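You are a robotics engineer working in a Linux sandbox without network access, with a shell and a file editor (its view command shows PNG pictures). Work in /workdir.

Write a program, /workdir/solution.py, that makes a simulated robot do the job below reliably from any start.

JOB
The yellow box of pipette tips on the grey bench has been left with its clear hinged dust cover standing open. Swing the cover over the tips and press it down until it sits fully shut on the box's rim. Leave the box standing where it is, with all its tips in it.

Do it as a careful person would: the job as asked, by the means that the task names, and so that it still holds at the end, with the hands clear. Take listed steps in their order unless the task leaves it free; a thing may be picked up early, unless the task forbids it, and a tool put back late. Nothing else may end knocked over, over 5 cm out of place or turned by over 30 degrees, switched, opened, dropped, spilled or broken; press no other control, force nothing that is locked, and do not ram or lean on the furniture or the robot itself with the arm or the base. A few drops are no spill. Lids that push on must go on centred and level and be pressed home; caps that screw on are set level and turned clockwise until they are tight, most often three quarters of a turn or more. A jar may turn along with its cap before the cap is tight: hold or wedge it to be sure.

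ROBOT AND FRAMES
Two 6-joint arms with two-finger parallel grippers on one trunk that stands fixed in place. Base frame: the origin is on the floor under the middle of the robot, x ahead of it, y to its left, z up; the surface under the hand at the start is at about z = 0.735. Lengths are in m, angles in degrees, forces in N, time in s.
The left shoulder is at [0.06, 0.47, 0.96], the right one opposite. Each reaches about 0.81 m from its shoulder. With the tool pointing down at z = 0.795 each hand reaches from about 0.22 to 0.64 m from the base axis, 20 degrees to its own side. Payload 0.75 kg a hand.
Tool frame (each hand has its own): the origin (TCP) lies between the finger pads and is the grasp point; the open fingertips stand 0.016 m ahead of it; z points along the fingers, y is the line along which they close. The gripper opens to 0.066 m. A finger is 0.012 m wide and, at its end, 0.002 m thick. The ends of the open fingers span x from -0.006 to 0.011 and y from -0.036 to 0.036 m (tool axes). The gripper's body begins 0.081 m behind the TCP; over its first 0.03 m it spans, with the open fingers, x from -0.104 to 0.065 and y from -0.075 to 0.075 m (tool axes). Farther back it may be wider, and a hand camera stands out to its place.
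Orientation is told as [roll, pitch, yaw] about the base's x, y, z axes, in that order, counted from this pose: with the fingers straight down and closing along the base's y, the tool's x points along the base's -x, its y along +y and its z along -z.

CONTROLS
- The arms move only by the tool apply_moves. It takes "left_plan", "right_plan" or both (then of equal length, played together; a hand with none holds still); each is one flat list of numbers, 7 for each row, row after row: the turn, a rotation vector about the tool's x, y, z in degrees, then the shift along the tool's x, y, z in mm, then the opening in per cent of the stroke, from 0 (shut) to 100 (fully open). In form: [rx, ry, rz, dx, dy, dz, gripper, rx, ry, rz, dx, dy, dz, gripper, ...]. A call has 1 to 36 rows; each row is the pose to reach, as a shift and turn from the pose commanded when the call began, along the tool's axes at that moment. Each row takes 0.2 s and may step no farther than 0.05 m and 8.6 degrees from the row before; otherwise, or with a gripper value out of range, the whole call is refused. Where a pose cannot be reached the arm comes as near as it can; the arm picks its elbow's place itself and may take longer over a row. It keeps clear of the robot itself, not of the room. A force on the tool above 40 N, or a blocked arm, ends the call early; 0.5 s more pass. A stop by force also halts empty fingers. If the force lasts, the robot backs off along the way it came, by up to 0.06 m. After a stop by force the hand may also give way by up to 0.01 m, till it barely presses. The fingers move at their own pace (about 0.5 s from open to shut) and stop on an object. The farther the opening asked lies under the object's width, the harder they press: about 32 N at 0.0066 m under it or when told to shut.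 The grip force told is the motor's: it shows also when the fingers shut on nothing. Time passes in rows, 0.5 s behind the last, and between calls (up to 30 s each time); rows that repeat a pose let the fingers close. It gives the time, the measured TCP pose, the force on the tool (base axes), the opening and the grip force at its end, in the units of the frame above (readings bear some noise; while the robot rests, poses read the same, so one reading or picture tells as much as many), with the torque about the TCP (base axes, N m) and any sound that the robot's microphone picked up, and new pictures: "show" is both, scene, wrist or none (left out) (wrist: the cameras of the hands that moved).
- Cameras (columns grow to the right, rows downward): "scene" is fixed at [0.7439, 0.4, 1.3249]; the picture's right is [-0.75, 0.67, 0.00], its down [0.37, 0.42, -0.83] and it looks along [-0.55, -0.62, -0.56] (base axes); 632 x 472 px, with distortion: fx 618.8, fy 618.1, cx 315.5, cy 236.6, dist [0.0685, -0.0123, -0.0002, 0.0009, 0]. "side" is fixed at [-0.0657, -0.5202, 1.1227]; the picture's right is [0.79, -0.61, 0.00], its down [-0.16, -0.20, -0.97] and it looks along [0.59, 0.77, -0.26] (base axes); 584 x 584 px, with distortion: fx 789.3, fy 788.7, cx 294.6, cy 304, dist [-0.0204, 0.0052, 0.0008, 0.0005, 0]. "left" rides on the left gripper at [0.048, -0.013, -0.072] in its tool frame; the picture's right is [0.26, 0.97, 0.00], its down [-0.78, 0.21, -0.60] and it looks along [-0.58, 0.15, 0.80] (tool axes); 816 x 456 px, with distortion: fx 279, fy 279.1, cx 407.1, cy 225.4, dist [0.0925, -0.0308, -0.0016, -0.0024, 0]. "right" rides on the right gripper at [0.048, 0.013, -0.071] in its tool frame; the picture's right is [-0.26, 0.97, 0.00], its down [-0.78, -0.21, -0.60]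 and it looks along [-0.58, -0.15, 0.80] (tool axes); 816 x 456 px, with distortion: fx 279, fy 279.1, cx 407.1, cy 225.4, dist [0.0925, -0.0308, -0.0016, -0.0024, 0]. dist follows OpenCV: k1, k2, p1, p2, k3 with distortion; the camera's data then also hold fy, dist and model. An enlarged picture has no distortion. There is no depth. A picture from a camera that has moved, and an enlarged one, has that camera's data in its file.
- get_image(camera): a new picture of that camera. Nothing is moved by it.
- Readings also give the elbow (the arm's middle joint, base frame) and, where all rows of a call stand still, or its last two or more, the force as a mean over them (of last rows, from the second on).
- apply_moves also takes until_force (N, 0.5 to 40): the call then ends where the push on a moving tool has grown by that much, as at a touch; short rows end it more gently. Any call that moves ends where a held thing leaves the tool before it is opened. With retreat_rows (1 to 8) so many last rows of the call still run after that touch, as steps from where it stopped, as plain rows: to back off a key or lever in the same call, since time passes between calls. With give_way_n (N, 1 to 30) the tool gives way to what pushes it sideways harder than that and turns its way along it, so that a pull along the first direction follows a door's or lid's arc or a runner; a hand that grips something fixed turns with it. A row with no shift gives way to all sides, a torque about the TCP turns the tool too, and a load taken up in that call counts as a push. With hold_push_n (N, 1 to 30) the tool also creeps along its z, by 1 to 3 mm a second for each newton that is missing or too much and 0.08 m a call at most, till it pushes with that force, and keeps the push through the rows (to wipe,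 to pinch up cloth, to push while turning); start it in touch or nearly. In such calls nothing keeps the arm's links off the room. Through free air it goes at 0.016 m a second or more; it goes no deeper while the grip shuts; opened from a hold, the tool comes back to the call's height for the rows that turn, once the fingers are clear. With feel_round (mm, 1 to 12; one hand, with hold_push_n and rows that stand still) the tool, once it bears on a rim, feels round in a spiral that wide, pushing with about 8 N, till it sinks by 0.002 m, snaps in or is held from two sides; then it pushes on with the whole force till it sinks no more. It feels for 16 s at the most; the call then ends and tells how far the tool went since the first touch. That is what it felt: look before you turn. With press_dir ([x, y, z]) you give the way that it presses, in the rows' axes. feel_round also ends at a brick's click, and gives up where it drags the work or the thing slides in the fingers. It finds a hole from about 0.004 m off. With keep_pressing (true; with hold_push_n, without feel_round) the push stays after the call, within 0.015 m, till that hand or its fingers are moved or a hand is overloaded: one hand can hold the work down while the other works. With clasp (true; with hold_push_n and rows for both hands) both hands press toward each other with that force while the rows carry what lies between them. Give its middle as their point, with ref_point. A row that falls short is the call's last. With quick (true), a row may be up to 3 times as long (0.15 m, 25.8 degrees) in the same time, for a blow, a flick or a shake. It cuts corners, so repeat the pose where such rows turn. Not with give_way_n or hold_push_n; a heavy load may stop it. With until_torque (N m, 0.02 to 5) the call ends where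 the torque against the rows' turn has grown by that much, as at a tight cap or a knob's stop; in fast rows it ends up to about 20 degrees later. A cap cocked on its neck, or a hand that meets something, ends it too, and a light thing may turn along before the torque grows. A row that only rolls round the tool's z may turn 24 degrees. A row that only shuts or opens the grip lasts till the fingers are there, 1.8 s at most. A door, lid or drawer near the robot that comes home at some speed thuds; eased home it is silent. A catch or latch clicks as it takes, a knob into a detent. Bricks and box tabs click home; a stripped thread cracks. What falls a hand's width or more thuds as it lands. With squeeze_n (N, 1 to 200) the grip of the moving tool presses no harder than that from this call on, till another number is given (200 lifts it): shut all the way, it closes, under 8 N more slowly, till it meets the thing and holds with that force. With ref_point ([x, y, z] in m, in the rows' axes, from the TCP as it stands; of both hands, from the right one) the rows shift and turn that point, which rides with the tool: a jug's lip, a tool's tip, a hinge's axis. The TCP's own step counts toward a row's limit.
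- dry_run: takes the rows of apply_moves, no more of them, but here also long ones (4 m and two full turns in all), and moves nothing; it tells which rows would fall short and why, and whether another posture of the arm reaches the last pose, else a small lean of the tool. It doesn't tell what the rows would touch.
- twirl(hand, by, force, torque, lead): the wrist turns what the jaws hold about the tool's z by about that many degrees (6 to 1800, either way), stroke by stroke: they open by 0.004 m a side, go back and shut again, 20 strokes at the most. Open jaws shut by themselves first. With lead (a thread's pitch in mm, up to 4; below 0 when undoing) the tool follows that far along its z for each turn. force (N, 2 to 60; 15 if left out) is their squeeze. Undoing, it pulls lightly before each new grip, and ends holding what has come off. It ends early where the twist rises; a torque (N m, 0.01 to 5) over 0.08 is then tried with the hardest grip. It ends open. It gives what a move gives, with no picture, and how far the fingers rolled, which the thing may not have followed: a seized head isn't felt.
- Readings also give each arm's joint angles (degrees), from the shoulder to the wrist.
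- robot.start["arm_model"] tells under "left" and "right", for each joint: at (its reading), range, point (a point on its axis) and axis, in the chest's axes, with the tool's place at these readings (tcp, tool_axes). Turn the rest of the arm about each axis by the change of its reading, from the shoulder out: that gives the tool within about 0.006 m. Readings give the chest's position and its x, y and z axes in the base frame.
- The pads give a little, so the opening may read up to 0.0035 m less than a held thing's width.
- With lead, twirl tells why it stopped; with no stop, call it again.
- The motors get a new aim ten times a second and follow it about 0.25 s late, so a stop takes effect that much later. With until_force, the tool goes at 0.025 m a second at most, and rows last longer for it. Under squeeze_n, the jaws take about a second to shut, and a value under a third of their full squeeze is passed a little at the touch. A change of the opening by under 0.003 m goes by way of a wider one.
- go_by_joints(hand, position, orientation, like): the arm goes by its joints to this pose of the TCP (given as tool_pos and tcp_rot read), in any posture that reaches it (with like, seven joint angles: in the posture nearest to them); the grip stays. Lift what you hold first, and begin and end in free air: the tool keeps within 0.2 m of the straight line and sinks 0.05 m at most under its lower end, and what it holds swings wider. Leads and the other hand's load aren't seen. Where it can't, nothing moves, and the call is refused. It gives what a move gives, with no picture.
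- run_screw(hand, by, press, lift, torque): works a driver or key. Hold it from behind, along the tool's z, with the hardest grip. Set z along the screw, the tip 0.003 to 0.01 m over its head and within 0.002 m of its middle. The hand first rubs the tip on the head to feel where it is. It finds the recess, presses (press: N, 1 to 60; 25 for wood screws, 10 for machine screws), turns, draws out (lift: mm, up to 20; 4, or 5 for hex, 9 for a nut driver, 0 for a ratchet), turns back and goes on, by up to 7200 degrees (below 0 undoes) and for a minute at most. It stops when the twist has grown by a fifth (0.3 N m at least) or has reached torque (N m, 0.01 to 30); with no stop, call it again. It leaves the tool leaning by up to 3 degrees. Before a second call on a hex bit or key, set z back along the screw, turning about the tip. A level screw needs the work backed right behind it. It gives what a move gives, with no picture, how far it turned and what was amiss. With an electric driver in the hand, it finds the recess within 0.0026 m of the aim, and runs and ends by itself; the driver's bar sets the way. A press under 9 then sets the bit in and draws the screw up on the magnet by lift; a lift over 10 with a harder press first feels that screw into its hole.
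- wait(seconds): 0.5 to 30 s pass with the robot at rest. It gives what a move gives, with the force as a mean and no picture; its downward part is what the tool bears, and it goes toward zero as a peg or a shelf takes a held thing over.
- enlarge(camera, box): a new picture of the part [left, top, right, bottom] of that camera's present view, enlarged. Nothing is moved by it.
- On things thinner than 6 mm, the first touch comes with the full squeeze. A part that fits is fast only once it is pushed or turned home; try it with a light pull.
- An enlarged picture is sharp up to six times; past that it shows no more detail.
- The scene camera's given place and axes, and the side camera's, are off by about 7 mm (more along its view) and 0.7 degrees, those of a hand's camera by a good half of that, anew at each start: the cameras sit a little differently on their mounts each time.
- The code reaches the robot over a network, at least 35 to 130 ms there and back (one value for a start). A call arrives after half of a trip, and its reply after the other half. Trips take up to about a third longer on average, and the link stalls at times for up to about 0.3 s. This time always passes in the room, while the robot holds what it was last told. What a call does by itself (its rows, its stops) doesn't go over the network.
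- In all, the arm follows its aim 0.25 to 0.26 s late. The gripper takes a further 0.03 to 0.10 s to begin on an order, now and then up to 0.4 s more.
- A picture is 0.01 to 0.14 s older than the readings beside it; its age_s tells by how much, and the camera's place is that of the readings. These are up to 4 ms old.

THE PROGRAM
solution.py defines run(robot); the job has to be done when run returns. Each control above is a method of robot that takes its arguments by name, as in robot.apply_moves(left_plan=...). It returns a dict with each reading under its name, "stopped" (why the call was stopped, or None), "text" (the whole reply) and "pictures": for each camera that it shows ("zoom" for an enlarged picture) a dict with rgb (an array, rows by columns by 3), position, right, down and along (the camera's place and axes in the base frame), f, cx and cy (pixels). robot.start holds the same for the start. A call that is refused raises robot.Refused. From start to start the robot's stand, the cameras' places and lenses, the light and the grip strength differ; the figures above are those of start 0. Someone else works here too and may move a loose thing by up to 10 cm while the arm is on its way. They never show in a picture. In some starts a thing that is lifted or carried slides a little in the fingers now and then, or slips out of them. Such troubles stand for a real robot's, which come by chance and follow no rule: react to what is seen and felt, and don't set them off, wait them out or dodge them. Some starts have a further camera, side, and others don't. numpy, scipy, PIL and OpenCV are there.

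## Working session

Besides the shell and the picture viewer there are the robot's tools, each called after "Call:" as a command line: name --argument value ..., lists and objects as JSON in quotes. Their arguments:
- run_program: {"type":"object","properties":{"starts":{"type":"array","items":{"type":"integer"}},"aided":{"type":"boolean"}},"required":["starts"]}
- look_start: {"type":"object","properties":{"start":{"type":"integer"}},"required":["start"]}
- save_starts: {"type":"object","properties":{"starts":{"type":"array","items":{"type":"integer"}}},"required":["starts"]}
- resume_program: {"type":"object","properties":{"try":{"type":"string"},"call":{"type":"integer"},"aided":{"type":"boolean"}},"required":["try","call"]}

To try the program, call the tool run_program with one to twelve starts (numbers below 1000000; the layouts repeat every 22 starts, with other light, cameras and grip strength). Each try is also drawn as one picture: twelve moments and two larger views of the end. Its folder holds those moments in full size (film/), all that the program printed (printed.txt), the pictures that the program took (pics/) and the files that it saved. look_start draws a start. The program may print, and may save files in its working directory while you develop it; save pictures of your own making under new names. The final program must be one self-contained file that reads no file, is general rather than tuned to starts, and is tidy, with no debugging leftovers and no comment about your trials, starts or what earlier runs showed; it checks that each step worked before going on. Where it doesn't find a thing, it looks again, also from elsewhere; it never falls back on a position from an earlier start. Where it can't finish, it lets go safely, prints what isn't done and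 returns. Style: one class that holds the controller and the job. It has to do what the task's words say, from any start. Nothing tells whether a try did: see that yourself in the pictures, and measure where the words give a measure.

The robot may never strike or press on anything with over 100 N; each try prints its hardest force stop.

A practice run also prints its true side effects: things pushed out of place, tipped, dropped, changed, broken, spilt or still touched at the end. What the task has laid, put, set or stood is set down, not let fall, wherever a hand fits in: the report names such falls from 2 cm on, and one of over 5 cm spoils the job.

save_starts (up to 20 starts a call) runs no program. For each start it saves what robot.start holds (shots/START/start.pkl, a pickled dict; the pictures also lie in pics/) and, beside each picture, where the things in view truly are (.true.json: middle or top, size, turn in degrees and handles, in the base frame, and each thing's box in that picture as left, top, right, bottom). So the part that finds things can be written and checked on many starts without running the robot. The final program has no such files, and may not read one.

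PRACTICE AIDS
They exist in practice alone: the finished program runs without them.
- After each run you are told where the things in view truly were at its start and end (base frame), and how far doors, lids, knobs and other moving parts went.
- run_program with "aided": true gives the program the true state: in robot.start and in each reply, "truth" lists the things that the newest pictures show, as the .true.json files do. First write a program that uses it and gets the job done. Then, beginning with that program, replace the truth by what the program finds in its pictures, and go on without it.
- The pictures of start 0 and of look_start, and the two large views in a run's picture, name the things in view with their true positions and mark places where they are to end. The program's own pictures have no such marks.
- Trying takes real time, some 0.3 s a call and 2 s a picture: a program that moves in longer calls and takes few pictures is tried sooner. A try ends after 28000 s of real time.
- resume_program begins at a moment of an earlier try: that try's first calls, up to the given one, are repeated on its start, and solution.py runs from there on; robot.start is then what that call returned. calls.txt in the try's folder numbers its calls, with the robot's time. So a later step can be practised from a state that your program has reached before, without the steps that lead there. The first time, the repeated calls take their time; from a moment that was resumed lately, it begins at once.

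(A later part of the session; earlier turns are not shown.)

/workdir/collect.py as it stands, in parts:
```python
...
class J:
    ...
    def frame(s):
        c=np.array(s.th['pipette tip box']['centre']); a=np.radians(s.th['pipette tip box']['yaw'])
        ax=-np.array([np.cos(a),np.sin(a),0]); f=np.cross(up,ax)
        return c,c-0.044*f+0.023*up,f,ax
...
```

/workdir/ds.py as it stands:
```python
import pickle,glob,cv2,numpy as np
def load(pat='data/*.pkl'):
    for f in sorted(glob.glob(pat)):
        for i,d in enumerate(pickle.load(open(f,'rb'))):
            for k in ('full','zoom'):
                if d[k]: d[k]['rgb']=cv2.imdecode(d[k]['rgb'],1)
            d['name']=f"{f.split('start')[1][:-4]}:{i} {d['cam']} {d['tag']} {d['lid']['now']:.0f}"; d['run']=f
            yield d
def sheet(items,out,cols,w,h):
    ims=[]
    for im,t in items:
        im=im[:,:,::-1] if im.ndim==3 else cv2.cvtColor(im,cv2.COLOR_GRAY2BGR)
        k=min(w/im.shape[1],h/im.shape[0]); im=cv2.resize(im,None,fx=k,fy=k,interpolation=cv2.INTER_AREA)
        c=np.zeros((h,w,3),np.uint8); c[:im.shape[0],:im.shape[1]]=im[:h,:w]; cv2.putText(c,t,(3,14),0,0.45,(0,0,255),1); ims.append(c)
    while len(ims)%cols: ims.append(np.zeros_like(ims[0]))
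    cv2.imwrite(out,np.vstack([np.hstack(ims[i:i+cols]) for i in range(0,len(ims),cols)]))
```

View /workdir/m.png

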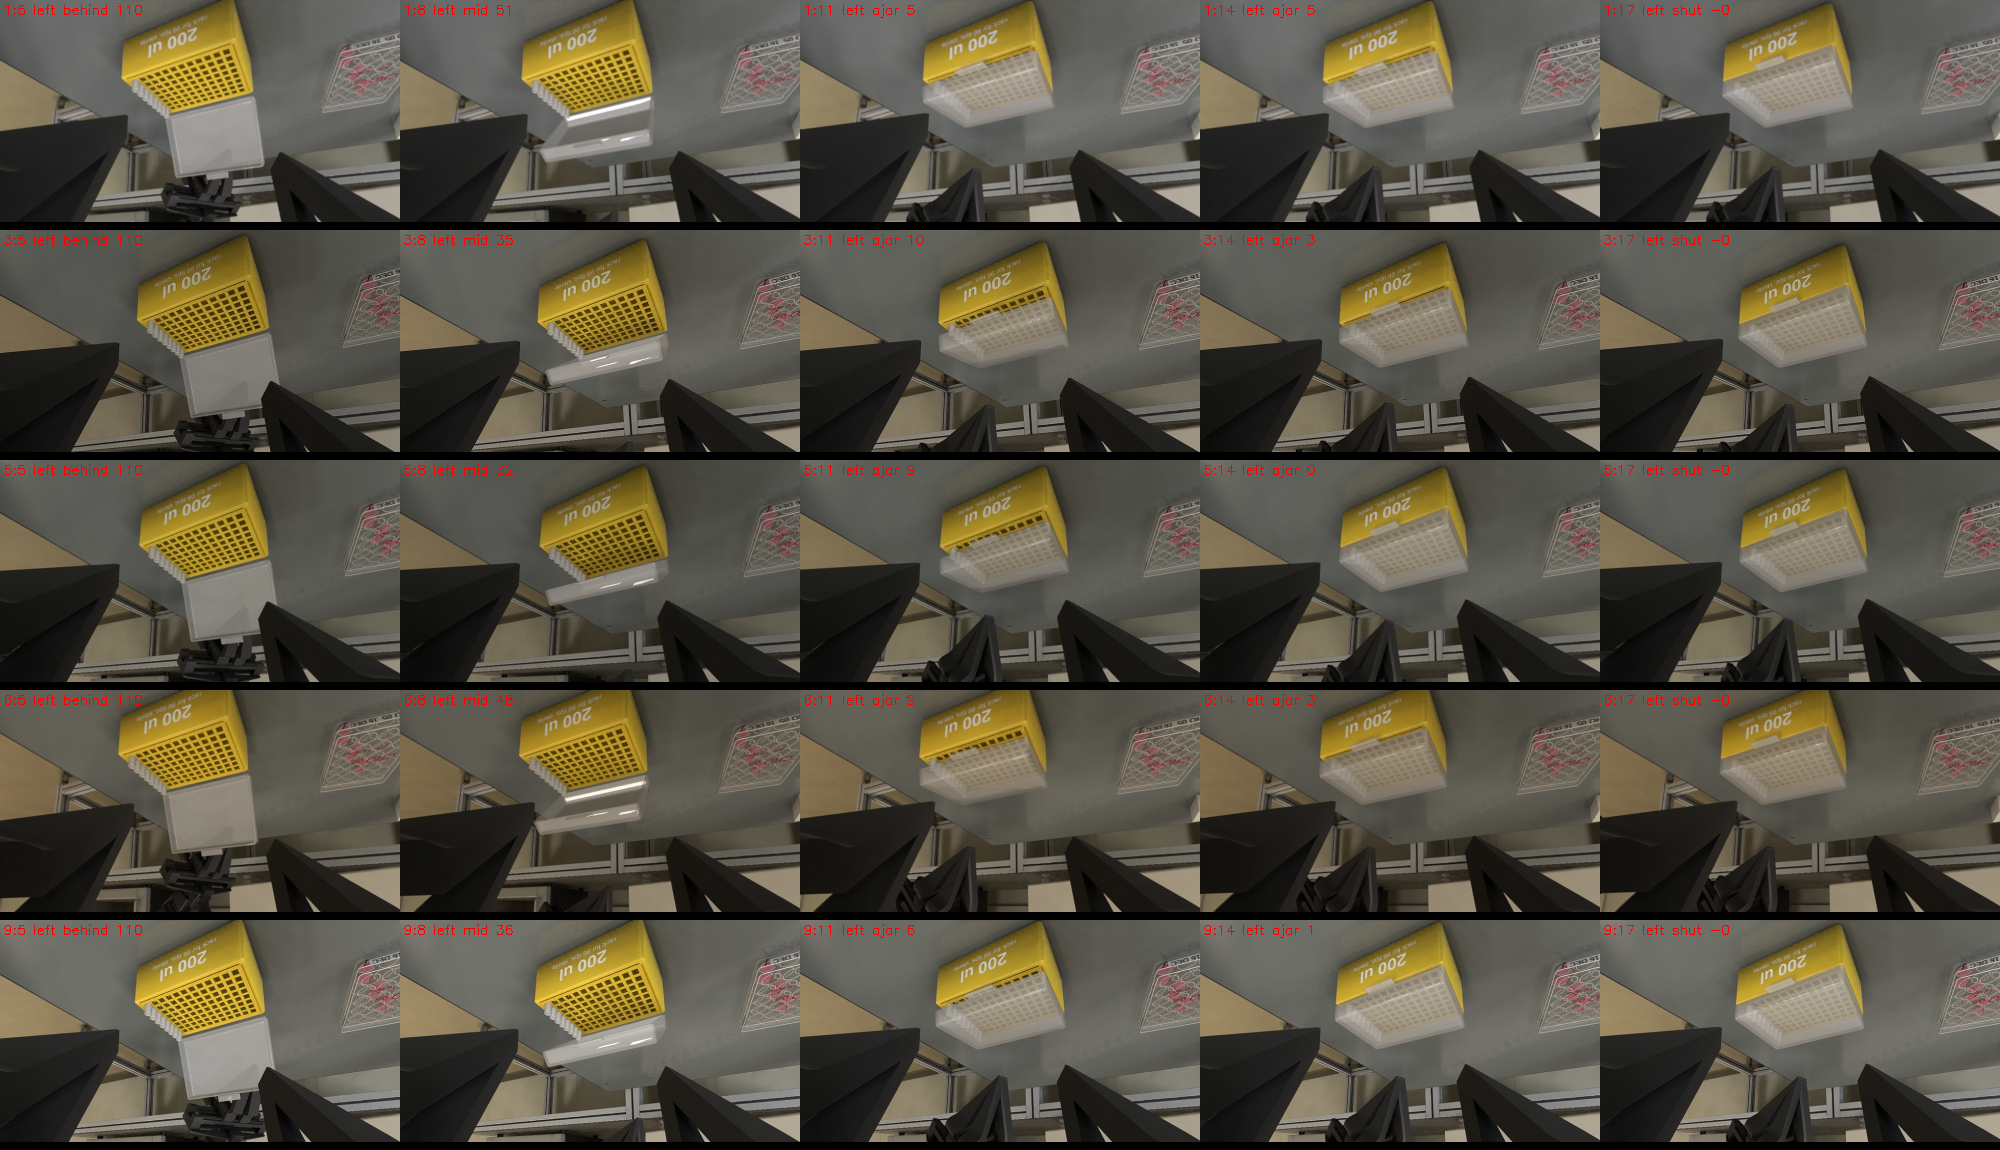

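```bash
cd /workdir; cat > col.py <<'E'
from ds import *
items=[];rows=[]
for d in load():
    if not d['zoom']: continue
    im=cv2.GaussianBlur(d['zoom']['rgb'],(0,0),1.0)
    hsv=cv2.cvtColor(im.astype(np.float32)/255,cv2.COLOR_RGB2HSV)
    H,S,V=hsv[...,0],hsv[...,1],hsv[...,2]
    m=(H>35)&(H<65)&(S>0.55)&(V>0.2)
    if m.sum()>500: rows.append(np.r_[np.percentile(H[m],[5,50,95]),np.percentile(S[m],[10,50,90]),np.percentile(V[m],[10,50,90])])
    if d['tag'] in('start',) and d['run'][-7:-4] in ('rt4','rt5','rt6','t11','rt7','rt8') or (d['tag']=='shut' and d['run'][-7:-4] in('rt4','rt6')):
        c=cv2.applyColorMap((np.clip(S*((H>30)&(H<70)),0,1)*255).astype(np.uint8),cv2.COLORMAP_TURBO)[:,:,::-1]
        items+=[(d['zoom']['rgb'],d['name']),(c,'')]
rows=np.array(rows); np.set_printoptions(precision=2,suppress=True); print(rows.min(0),np.median(rows,0),rows.max(0),sep='\n')
sheet(items,'m.png',6,280,220)
E
python3 col.py
```

```text
[38.71 43.01 44.08  0.56  0.63  0.72  0.23  0.29  0.38]
[43.87 45.67 46.89  0.66  0.75  0.79  0.36  0.6   0.73]
[48.   49.66 52.29  0.75  0.82  0.91  0.6   0.85  0.95]
```

View /workdir/m.png

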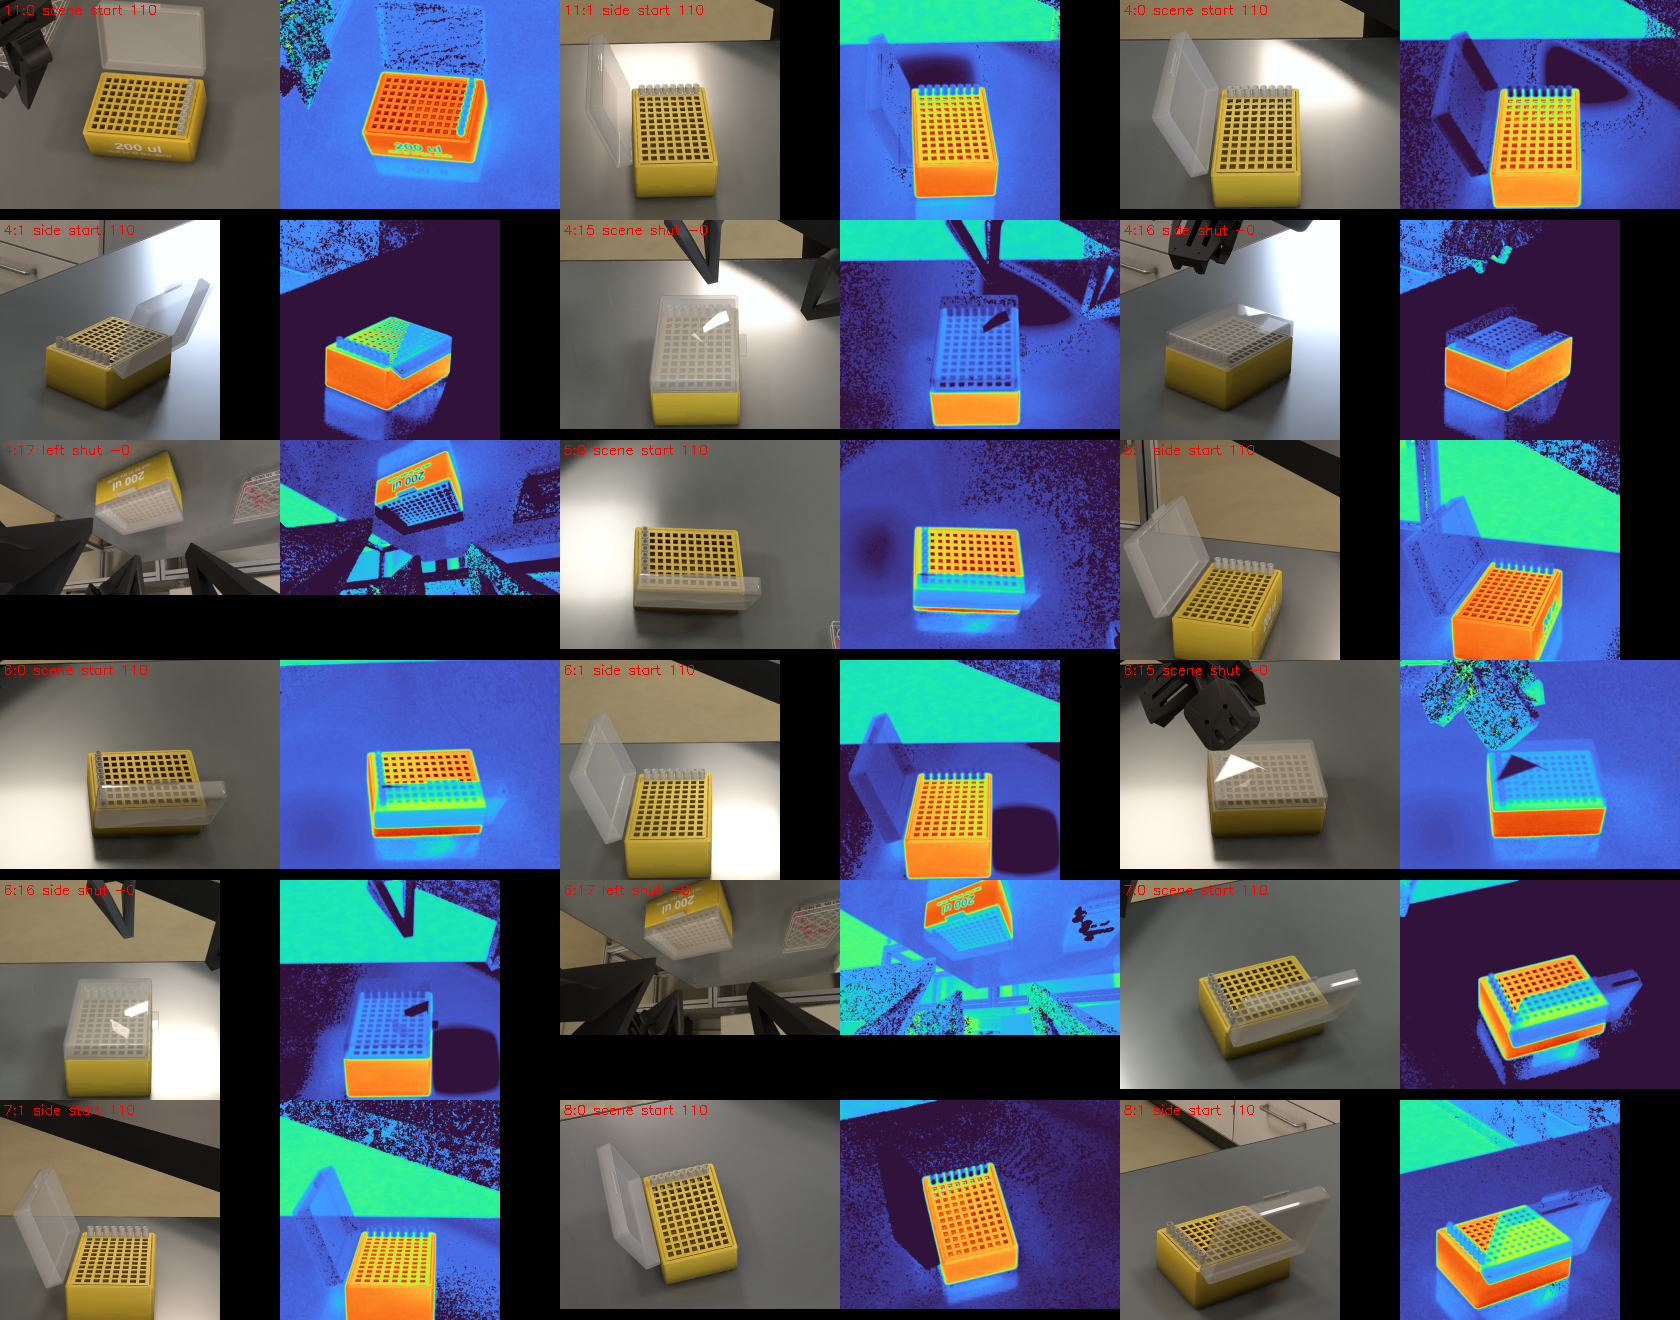

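```bash
cd /workdir; cat > vis.py <<'E'
import cv2
import numpy as np
from scipy.ndimage import map_coordinates
from scipy.optimize import least_squares
from scipy.spatial.transform import Rotation

UP = np.array([0.0, 0.0, 1.0])
BENCH_Z = 0.735
BOX_LENGTH, BOX_WIDTH, BOX_HEIGHT = 0.122, 0.086, 0.046
COVER_HEIGHT = 0.026
HINGE_OFFSET = 0.044
CORNER = 0.003
WIDEST_OPEN = 125.0


def unit(v):
    return v / np.linalg.norm(v)


def slab(z0, z1):
    """Corners of a block on the box's footprint, as (along the hinge, to the front, up) from the hinge."""
    a, b = BOX_LENGTH / 2, BOX_WIDTH / 2
    ring = [(sa * (a - da), HINGE_OFFSET + sb * (b - db))
            for sa in (-1, 1) for sb in (-1, 1) for da, db in ((CORNER, 0), (0, CORNER))]
    return np.array([(s, f, z) for s, f in ring for z in (z0, z1)])


BODY = slab(-BOX_HEIGHT, 0.0)
COVER = slab(0.0, COVER_HEIGHT)


def box_frame(box):
    """The hinge's middle and the axes (along the hinge, to the front, up) of a box at (x, y, heading)."""
    front = np.array([np.cos(box[2]), np.sin(box[2]), 0.0])
    hinge = np.array([box[0], box[1], BENCH_Z + BOX_HEIGHT]) - HINGE_OFFSET * front
    return hinge, np.array([np.cross(front, UP), front, UP])


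def placed(points, box, angle=0.0):
    """Points of the box, or of its cover standing open by the angle, in the base frame."""
    c, s = np.cos(np.radians(angle)), np.sin(np.radians(angle))
    hinge, axes = box_frame(box)
    return hinge + np.asarray(points) @ np.array([[1, 0, 0], [0, c, s], [0, -s, c]]) @ axes


def camera_axes(picture):
    return np.array([picture["right"], picture["down"], picture["along"]])


def project(picture, points):
    local = (np.asarray(points) - picture["position"]) @ camera_axes(picture).T
    return picture["f"] * local[..., :2] / local[..., 2:] + [picture["cx"], picture["cy"]]


def ground_point(picture, pixel, z):
    """Where the ray through a pixel comes down to the height z, or None."""
    flat = (np.asarray(pixel, float) - [picture["cx"], picture["cy"]]) / picture["f"]
    if picture.get("dist") is not None:
        flat = cv2.undistortPoints(flat.reshape(1, 1, 2), np.eye(3), np.asarray(picture["dist"], float)).ravel()
    ray = unit(np.r_[flat, 1.0] @ camera_axes(picture))
    if ray[2] > -0.1:
        return None
    return picture["position"] + ray * (z - picture["position"][2]) / ray[2]


def pixels_per_metre(picture, point):
    return picture["f"] / max((point - picture["position"]) @ picture["along"], 0.03)


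def bare_yellow(rgb):
    """Mask of the yellow plastic in plain view; seen through the cover it is paler and is left out."""
    hsv = cv2.cvtColor(cv2.GaussianBlur(rgb.astype(np.float32) / 255, (0, 0), 1.0), cv2.COLOR_RGB2HSV)
    hue, saturation, value = cv2.split(hsv)
    yellow = (hue > 34) & (hue < 64) & (value > 0.12)
    vivid = saturation[yellow & (saturation > 0.6) & (value > 0.25)]
    if vivid.size < 50:
        return np.zeros(hue.shape, np.uint8)
    mask = (yellow & (saturation > 0.76 * np.percentile(vivid, 70))).astype(np.uint8)
    return cv2.morphologyEx(mask, cv2.MORPH_CLOSE, np.ones((3, 3), np.uint8))


def yellow_spots(picture):
    """Places in front of the robot where a yellow patch of about the box's size shows, largest first."""
    count, _, stats, middles = cv2.connectedComponentsWithStats(bare_yellow(picture["rgb"]))
    spots = []
    for i in range(1, count):
        point = ground_point(picture, middles[i], BENCH_Z + 0.7 * BOX_HEIGHT)
        if point is None or point[0] < 0.15 or np.hypot(*point[:2]) > 0.9:
            continue
        area = stats[i, cv2.CC_STAT_AREA] / pixels_per_metre(picture, point) ** 2
        if 0.001 < area < 0.03:
            spots.append((area, point))
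    return [point for _, point in sorted(spots, key=lambda spot: -spot[0])]


def outline(picture, points):
    """The convex outline of points in the picture."""
    pixels = project(picture, points)
    return pixels[cv2.convexHull(pixels.astype(np.float32), returnPoints=False).ravel()]


def outside_by(polygon, pixels):
    """How far pixels lie outside a convex polygon (below 0 inside)."""
    edges = np.roll(polygon, -1, axis=0) - polygon
    normals = edges[:, ::-1] * [1, -1] / (np.linalg.norm(edges, axis=1, keepdims=True) + 1e-9)
    return (pixels @ normals.T - (normals * polygon).sum(axis=1)).max(axis=1)


def bare_outside_by(picture, box, angle, pixels):
    """How far pixels lie outside the box's body, and outside the part of it that the cover leaves bare."""
    body = outside_by(outline(picture, placed(BODY, box)), pixels)
    hinge, axes = box_frame(box)
    if angle > 90 and (picture["position"] - hinge) @ axes[1] > 0:
        return body, body
    return body, np.maximum(body, -outside_by(outline(picture, placed(COVER, box, angle)), pixels))


def nudged(picture, rise, tilt_x, tilt_y):
    """The picture with its camera's place corrected."""
    right, down, along = camera_axes(picture) @ Rotation.from_rotvec([tilt_x, tilt_y, 0]).as_matrix().T
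    return dict(picture, position=picture["position"] + rise * UP, right=right, down=down, along=along)


def fit_box(picture, spot, tilt_error, headings):
    """Fit box and cover to the bare yellow round a spot. Gives the fits from all starting guesses, best first."""
    scale = pixels_per_metre(picture, spot)
    mask = bare_yellow(picture["rgb"])
    height, width = mask.shape
    middle = project(picture, spot)
    near = cv2.circle(np.zeros_like(mask), tuple(int(v) for v in middle), int(0.115 * scale), 1, -1)
    gap = max(3, int(0.004 * scale) | 1)
    mask = cv2.morphologyEx(mask & near, cv2.MORPH_CLOSE, np.ones((gap, gap), np.uint8))
    contours = [c for c in cv2.findContours(mask, cv2.RETR_EXTERNAL, cv2.CHAIN_APPROX_NONE)[0]
                if cv2.contourArea(c) > 1e-4 * scale ** 2]
    if not contours:
        return []
    mask = cv2.drawContours(np.zeros_like(mask), contours, -1, 1, -1)
    border = np.vstack(contours)[:, 0].astype(float)
    border = border[(border > 1).all(axis=1) & (border < [width - 2, height - 2]).all(axis=1)]
    if len(border) < 60:
        return []
    border = border[np.linspace(0, len(border) - 1, 160).astype(int)]
    grid = np.argwhere(near[::4, ::4])[:, ::-1] * 4
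    seen = mask[grid[:, 1], grid[:, 0]] > 0
    sizes = np.array([0.01, 0.01, 0.1, 10.0, 0.008, tilt_error, tilt_error])

    def misfit(p, soft):
        x = p * sizes
        body, bare = bare_outside_by(nudged(picture, *x[4:]), x[:3], x[3], border)
        error = (bare + 0.5) / scale / soft
        return np.r_[np.sign(error) * np.sqrt(np.log1p(error ** 2)), 1.5 * p[4:]]

    fits = []
    for heading in headings:
        for angle in (3.0, 25.0, 110.0):
            x = np.array([spot[0], spot[1], heading, angle, 0, 0, 0])
            for _ in range(2):
                inside = bare_outside_by(picture, x[:3], angle, grid)[1] < 0
                if inside.any():
                    here, there = (ground_point(picture, grid[m].mean(axis=0), spot[2]) for m in (inside, seen))
                    if here is not None and there is not None:
                        x[:2] += (there - here)[:2]
            p = x / sizes
            for soft in (0.004, 0.001):
                result = least_squares(misfit, p, args=(soft,), diff_step=None, max_nfev=15, ftol=1e-3)
                p = result.x
            x = p * sizes
            view = nudged(picture, *x[4:])
            inside = bare_outside_by(view, x[:3], x[3], grid)[1] < 0
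            overlap = (inside & seen).sum() / (inside | seen).sum()
            fits.append(dict(box=x[:3], angle=x[3], view=view, overlap=overlap, cost=result.cost, x=x))
    return sorted(fits, key=lambda fit: fit["cost"] + 300 * (1 - fit["overlap"]))
E
cat > ev.py <<'E'
import sys,time,pickle
from ds import *
from vis import *
from multiprocessing import Pool
def one(d):
    sp=yellow_spots(d['full'])
    if not sp or not d['zoom']: return d['name'],None
    t=time.time()
    F=fit_box(d['zoom'],sp[0],np.radians(4 if d['cam']=='left' else .7),np.radians(np.arange(0,360,45)+10))
    if not F: return d['name'],None
    for f in F: f['view']={k:v for k,v in f['view'].items() if k!='rgb'}
    return d['name'],dict(F=F,t=time.time()-t,true=np.r_[d['box']['centre'][:2],np.radians(d['box']['yaw']-90)],lid=d['lid']['now'],cam=d['cam'],tag=d['tag'],n=len(sp))
if __name__=='__main__':
    with Pool(2) as P: R=dict(P.imap(one,load()))
    pickle.dump(R,open('fits.pkl','wb'))
E
cat > ev2.py <<'E'
import pickle,numpy as np
R=pickle.load(open('fits.pkl','rb')); print('none',[k for k,v in R.items() if v is None]); R={k:v for k,v in R.items() if v}
print('time',np.mean([v['t'] for v in R.values()]),'multi',sum(v['n']>1 for v in R.values()))
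rows={}
for k,v in R.items():
    f=v['F'][0]; e=f['box']-v['true']; e[2]=(e[2]+np.pi)%(2*np.pi)-np.pi; flip=abs(e[2])>np.pi/2; yaw=np.degrees((e[2]+np.pi/2)%np.pi-np.pi/2)
    ef,ea=(e[1]-e[0])*707,(e[0]+e[1])*707
    if f['overlap']>.8: rows.setdefault((v['cam']=='left',v['tag']),[]).append([ef,ea,yaw,flip,f['overlap'],f['angle']-v['lid']])
    if f['overlap']>.8 and (abs(yaw)>8 or np.hypot(ef,ea)>30): print('BAD',k,f"{ef:.0f} {ea:.0f} yaw {yaw:.0f} ov {f['overlap']:.2f} ang {f['angle']:.0f} cost {f['cost']:.0f}")
print('low',[f"{k} {v['F'][0]['overlap']:.2f}" for k,v in R.items() if v['F'][0]['overlap']<=.8])
np.set_printoptions(precision=2,suppress=True,linewidth=200)
for k,r in sorted(rows.items()):
    r=np.array(r); print(k,len(r),'mean',r.mean(0),'sd',r.std(0))
E
export OMP_NUM_THREADS=1 OPENBLAS_NUM_THREADS=1; time python3 ev.py; python3 ev2.py
```

```text
none ['2:9 scene ajar 10', '2:12 scene ajar -0', '2:15 scene shut -0', '5:3 scene behind 110', '6:3 scene behind 110']
time 2.972655052257375 multi 1
BAD 1:15 scene shut -0 -6 -16 yaw -89 ov 0.85 ang -370 cost 85
BAD 11:5 left behind 110 62 51 yaw 86 ov 0.81 ang 36 cost 153
BAD 14:1 side start 110 -15 -39 yaw 1 ov 0.95 ang 86 cost 73
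BAD 14:4 side behind 110 -16 -40 yaw 1 ov 0.95 ang 711 cost 70
BAD 14:7 side mid 51 -18 -44 yaw 0 ov 0.96 ang 52 cost 68
BAD 2:1 side start 110 -31 -3 yaw -1 ov 0.95 ang 27 cost 66
BAD 2:4 side behind 110 -31 -3 yaw -1 ov 0.95 ang 2561 cost 67
BAD 2:7 side mid 39 -32 -4 yaw -1 ov 0.95 ang 2888 cost 67
BAD 5:0 scene start 110 46 -5 yaw 0 ov 0.83 ang 114 cost 137
BAD 5:1 side start 110 15 30 yaw 4 ov 0.94 ang 194 cost 107
low ['1:9 scene ajar 5 0.71', '1:12 scene ajar 5 0.70', '3:4 side behind 110 0.79', '3:9 scene ajar 10 0.65', '3:12 scene ajar 3 0.68', '4:1 side start 110 0.73', '4:4 side behind 110 0.74', '4:9 scene ajar 14 0.64', '5:6 scene mid 32 0.73', '6:0 scene start 110 0.76', '7:0 scene start 110 0.76', '7:3 scene behind 110 0.62', '8:1 side start 110 0.77', '8:4 side behind 110 0.76']
(False, 'ajar') 41 mean [  -3.19   -3.96    0.02    0.44    0.96 -327.49] sd [  11.05    7.88    0.94    0.5     0.03 1943.71]
(False, 'behind') 18 mean [ -7.36  -6.31   0.2    0.28   0.94 676.48] sd [  12.35   15.81    0.78    0.45    0.02 1551.42]
(False, 'mid') 23 mean [ -4.87  -5.85  -0.09   0.17   0.94 122.18] sd [ 11.15  12.6    0.62   0.38   0.03 582.81]
(False, 'shut') 23 mean [ -2.81  -5.64  -3.97   0.48   0.95 -48.41] sd [ 11.02   7.76  18.14   0.5    0.04 122.32]
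(False, 'start') 20 mean [   -2.14    -3.52     0.23     0.25     0.94 10574.52] sd [   17.59    16.69     1.03     0.43     0.04 25031.96]
(True, 'ajar') 24 mean [  -3.32    0.03    0.23    0.25    0.95 -586.55] sd [   5.55    9.92    2.36    0.43    0.   2731.19]
(True, 'behind') 12 mean [  -4.49    2.67    7.36    0.08    0.94 3011.33] sd [  20.31   17.21   23.69    0.28    0.04 9853.27]
(True, 'mid') 12 mean [  -9.53   -1.46    0.28    0.      0.95 2574.92] sd [   6.7    10.02    2.32    0.      0.   3646.24]
(True, 'open') 12 mean [   -9.65    -1.12     0.37     0.       0.95 20897.09] sd [    4.71     9.66     2.35     0.       0.   47955.91]
(True, 'shut') 12 mean [-0.11  0.13  0.21  0.92  0.95 -3.57] sd [5.17 9.83 2.39 0.28 0.   1.2 ]
real	5m19.541s
user	10m23.086s
sys	0m4.026s
```

```bash
cd /workdir; cat > ov.py <<'E'
import sys,pickle
from ds import *
from vis import *
R=pickle.load(open('fits.pkl','rb')); want=sys.argv[3:]; items={}
for d in load():
    k=d['name'].split()[0]
    if k not in want or not R[d['name']]: continue
    f=R[d['name']]['F'][0]; im=d['zoom']['rgb']; v=f['view']
    K=2; m=bare_yellow(im); im=cv2.resize(im,None,fx=K,fy=K,interpolation=cv2.INTER_CUBIC)
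    m=cv2.resize(m,None,fx=K,fy=K,interpolation=cv2.INTER_NEAREST)
    cv2.drawContours(im,cv2.findContours(m,cv2.RETR_EXTERNAL,cv2.CHAIN_APPROX_NONE)[0],-1,(255,0,0),1)
    allp=[]
    for P,c in ((placed(BODY,f['box']),(0,255,0)),(placed(COVER,f['box'],d['lid']['now'] if 'T' in sys.argv[2] else f['angle']),(0,0,255))):
        o=(outline(v,P)+.5)*K-.5; allp.append(o); cv2.polylines(im,[np.round(o*16).astype(np.int32)],True,c,1,cv2.LINE_AA,4)
    a=np.vstack(allp); l,t=np.maximum(a.min(0)-25,0).astype(int); r,b=(a.max(0)+25).astype(int)
    items[k]=(im[t:b,l:r],d['name']+f" a{f['angle']:.1f} ov{f['overlap']:.2f}")
w=int(sys.argv[1]); sheet([items[k] for k in want if k in items],'m.png',1800//w,w,int(w*.9))
E
python3 ov.py 600 T 9:2 9:17 9:11 14:1 2:1 5:1
```

```text
(no output)
```

View /workdir/m.png

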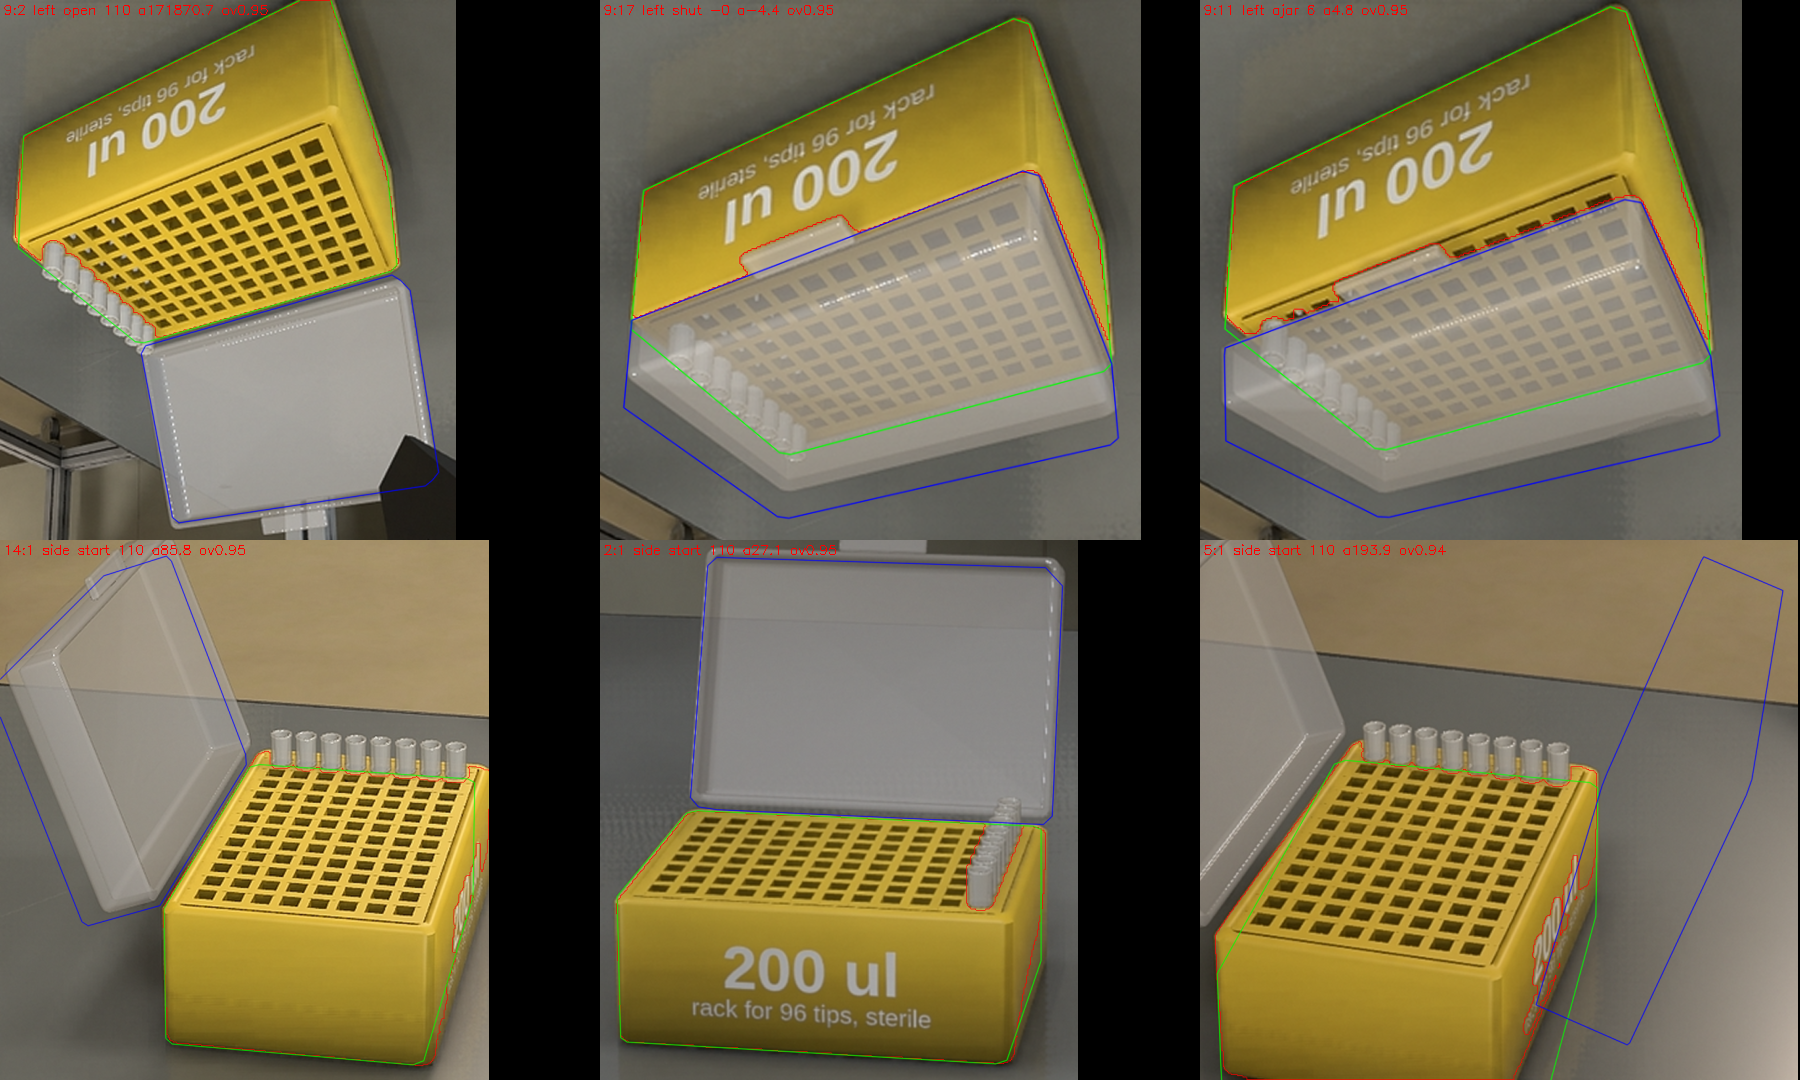

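```bash
cd /workdir; python3 - <<'E'
s=open('vis.py').read()
a=s.index('def slab'); b=s.index('def box_frame')
s=s[:a]+'''def block(length, width, bottom, top, bevel):
    """Corners of a round-edged block over the box's middle, as (along the hinge, to the front, up) from the hinge."""
    corners = []
    for z, inset in ((bottom, bevel[0]), (bottom + bevel[0], 0), (top - bevel[1], 0), (top, bevel[1])):
        a, b = length / 2 - inset, width / 2 - inset
        corners += [(sa * (a - da), HINGE_OFFSET + sb * (b - db), z)
                    for sa in (-1, 1) for sb in (-1, 1) for da, db in ((CORNER, 0), (0, CORNER))]
    return np.unique(corners, axis=0)


BODY = block(BOX_LENGTH, BOX_WIDTH, -BOX_HEIGHT, 0.0, (0.001, 0.001))
COVER = block(BOX_LENGTH, BOX_WIDTH, 0.001, COVER_HEIGHT, (0.0, 0.001))


'''+s[b:]
s=s.replace('COVER_HEIGHT = 0.026','COVER_HEIGHT = 0.019')
a=s.index('def fit_box')
s=s[:a]+'''def yellow_patch(picture, spot):
    """The bare yellow round a spot: pixels on its border, a grid of pixels, and which of those it fills."""
    scale = pixels_per_metre(picture, spot)
    mask = bare_yellow(picture["rgb"])
    near = cv2.circle(np.zeros_like(mask), tuple(int(v) for v in project(picture, spot)), int(0.115 * scale), 1, -1)
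    gap = max(3, int(0.004 * scale) | 1)
    mask = cv2.morphologyEx(mask & near, cv2.MORPH_CLOSE, np.ones((gap, gap), np.uint8))
    contours = [c for c in cv2.findContours(mask, cv2.RETR_EXTERNAL, cv2.CHAIN_APPROX_NONE)[0]
                if cv2.contourArea(c) > 1e-4 * scale ** 2]
    if not contours:
        return None
    border = np.vstack(contours)[:, 0].astype(float)
    border = border[((border > 1) & (border < np.array(mask.shape[::-1]) - 2)).all(axis=1)]
    if len(border) < 60:
        return None
    mask = cv2.drawContours(np.zeros_like(mask), contours, -1, 1, -1)
    stride = max(2, int(0.003 * scale))
    grid = np.argwhere(near[::stride, ::stride])[:, ::-1] * stride
    return border[np.linspace(0, len(border) - 1, 200).astype(int)], grid, mask[grid[:, 1], grid[:, 0]] > 0


def overlap(picture, box, angle, grid, filled):
    """How well the yellow seen agrees with what the box would show, from 0 to 1."""
    bare = bare_outside_by(picture, box, angle, grid)[1] < 0
    return (bare & filled).sum() / max((bare | filled).sum(), 1)


def fit_box(picture, spot, tilt_error, headings):
    """Fit the box, its cover and the camera's errors to the bare yellow round a spot."""
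    patch = yellow_patch(picture, spot)
    if patch is None:
        return None
    border, grid, filled = patch
    scale = pixels_per_metre(picture, spot)
    target = ground_point(picture, grid[filled].mean(axis=0), spot[2])
    if target is None:
        return None
    guesses = []
    for heading in headings:
        for angle in (2.0, 20.0, 110.0):
            box = np.array([spot[0], spot[1], heading])
            bare = bare_outside_by(picture, box, angle, grid)[1] < 0
            middle = ground_point(picture, grid[bare].mean(axis=0), spot[2]) if bare.any() else None
            if middle is not None:
                box[:2] += (target - middle)[:2]
                guesses.append((overlap(picture, box, angle, grid, filled), np.r_[box, angle, 0, 0, 0]))
    sizes = np.array([0.01, 0.01, 0.1, 10.0, 0.007, tilt_error, tilt_error])
    limits = np.outer([-np.inf, np.inf], np.ones(7))
    limits[:, 3] = np.array([-4.0, WIDEST_OPEN]) / sizes[3]

    def misfit(p, softness):
        # Tips, print and fingers only hide yellow, so a border inside the outline counts for less than one outside.
        x = p * sizes
        body, bare = (np.array(bare_outside_by(nudged(picture, *x[4:]), x[:3], x[3], border)) + 0.5) / scale
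        beyond = np.maximum(body, 0) / softness
        return np.r_[np.tanh(bare / softness), 2 * beyond / (1 + beyond) ** 0.6, PRIOR * p[4:]]

    fits = []
    for _, x in sorted(guesses, key=lambda guess: -guess[0])[:6]:
        for softness in (0.005, 0.0012):
            result = least_squares(misfit, x / sizes, args=(softness,), bounds=limits, max_nfev=25, ftol=1e-3)
            x = result.x * sizes
        view = nudged(picture, *x[4:])
        fits.append(dict(box=x[:3], angle=x[3], view=view, overlap=overlap(view, x[:3], x[3], grid, filled),
                         cost=result.cost, x=x))
    return sorted(fits, key=lambda fit: fit["cost"] + 300 * (1 - fit["overlap"]))

PRIOR = 1.5
'''
open('vis.py','w').write(s)
E
sed -i 's/np.arange(0,360,45)+10/np.arange(0,360,15)+7/' ev.py
export OMP_NUM_THREADS=1 OPENBLAS_NUM_THREADS=1; time python3 ev.py; python3 ev2.py; python3 ov.py 600 T 9:2 9:17 9:11 14:1 2:1 5:1
```

```text
none ['2:9 scene ajar 10', '2:12 scene ajar -0', '2:15 scene shut -0', '5:3 scene behind 110', '6:3 scene behind 110']
time 0.9930486035008002 multi 1
BAD 6:13 side ajar 3 -3 120 yaw 2 ov 0.92 ang 75 cost 71
low ['1:9 scene ajar 5 0.72', '1:10 side ajar 5 0.56', '1:12 scene ajar 5 0.72', '1:13 side ajar 5 0.57', '1:15 scene shut -0 0.69', '11:10 side ajar 3 0.68', '11:13 side ajar 3 0.68', '11:16 side shut -0 0.69', '2:6 scene mid 39 0.38', '3:1 side start 110 0.67', '3:9 scene ajar 10 0.64', '3:12 scene ajar 3 0.66', '3:15 scene shut -0 0.68', '4:1 side start 110 0.76', '4:4 side behind 110 0.78', '4:9 scene ajar 14 0.62', '4:12 scene ajar 0 0.70', '4:15 scene shut -0 0.68', '5:6 scene mid 32 0.70', '6:16 side shut -0 0.70', '7:3 scene behind 110 0.54', '8:1 side start 110 0.57', '8:4 side behind 110 0.55', '8:12 scene ajar -0 0.66', '8:15 scene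 shut -0 0.69', '9:3 scene behind 110 0.76', '9:6 scene mid 36 0.42', '9:7 side mid 36 0.80', '9:9 scene ajar 6 0.74', '9:12 scene ajar 1 0.75', '9:15 scene shut -0 0.73']
(False, 'ajar') 33 mean [-1.66  1.25 -0.18  0.36  0.95  1.44] sd [ 9.41 22.14  0.68  0.48  0.02 15.21]
(False, 'behind') 18 mean [ -3.41  -1.7   -0.04   0.22   0.93 -24.29] sd [ 8.73  6.74  0.35  0.42  0.03 25.94]
(False, 'mid') 20 mean [-3.42 -4.08 -0.19  0.15  0.94 -8.56] sd [ 7.73  6.03  0.49  0.36  0.03 17.03]
(False, 'shut') 16 mean [-1.52 -2.49 -0.32  0.62  0.95 -0.83] sd [9.29 6.56 0.68 0.48 0.03 0.73]
(False, 'start') 21 mean [ -2.73  -1.02  -0.07   0.1    0.93 -18.48] sd [ 9.48  7.06  0.35  0.29  0.03 25.12]
(True, 'ajar') 24 mean [-1.87  0.4   0.32  0.25  0.95 -1.15] sd [5.55 9.83 2.35 0.43 0.01 1.45]
(True, 'behind') 12 mean [ -3.5    0.19   0.36   0.     0.95 -65.72] sd [ 4.75  9.84  2.31  0.    0.   26.7 ]
(True, 'mid') 12 mean [-3.07 -0.51  0.43  0.    0.95 -0.22] sd [ 6.05  9.92  2.31  0.    0.   19.55]
(True, 'open') 12 mean [ -3.71  -0.     0.43   0.     0.95 -63.  ] sd [ 5.31  9.72  2.32  0.    0.   25.3 ]
(True, 'shut') 12 mean [-1.11  0.38  0.25  0.67  0.95 -2.76] sd [5.63 9.82 2.39 0.47 0.   1.4 ]
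real	1m50.039s
user	3m29.694s
sys	0m3.823s
```

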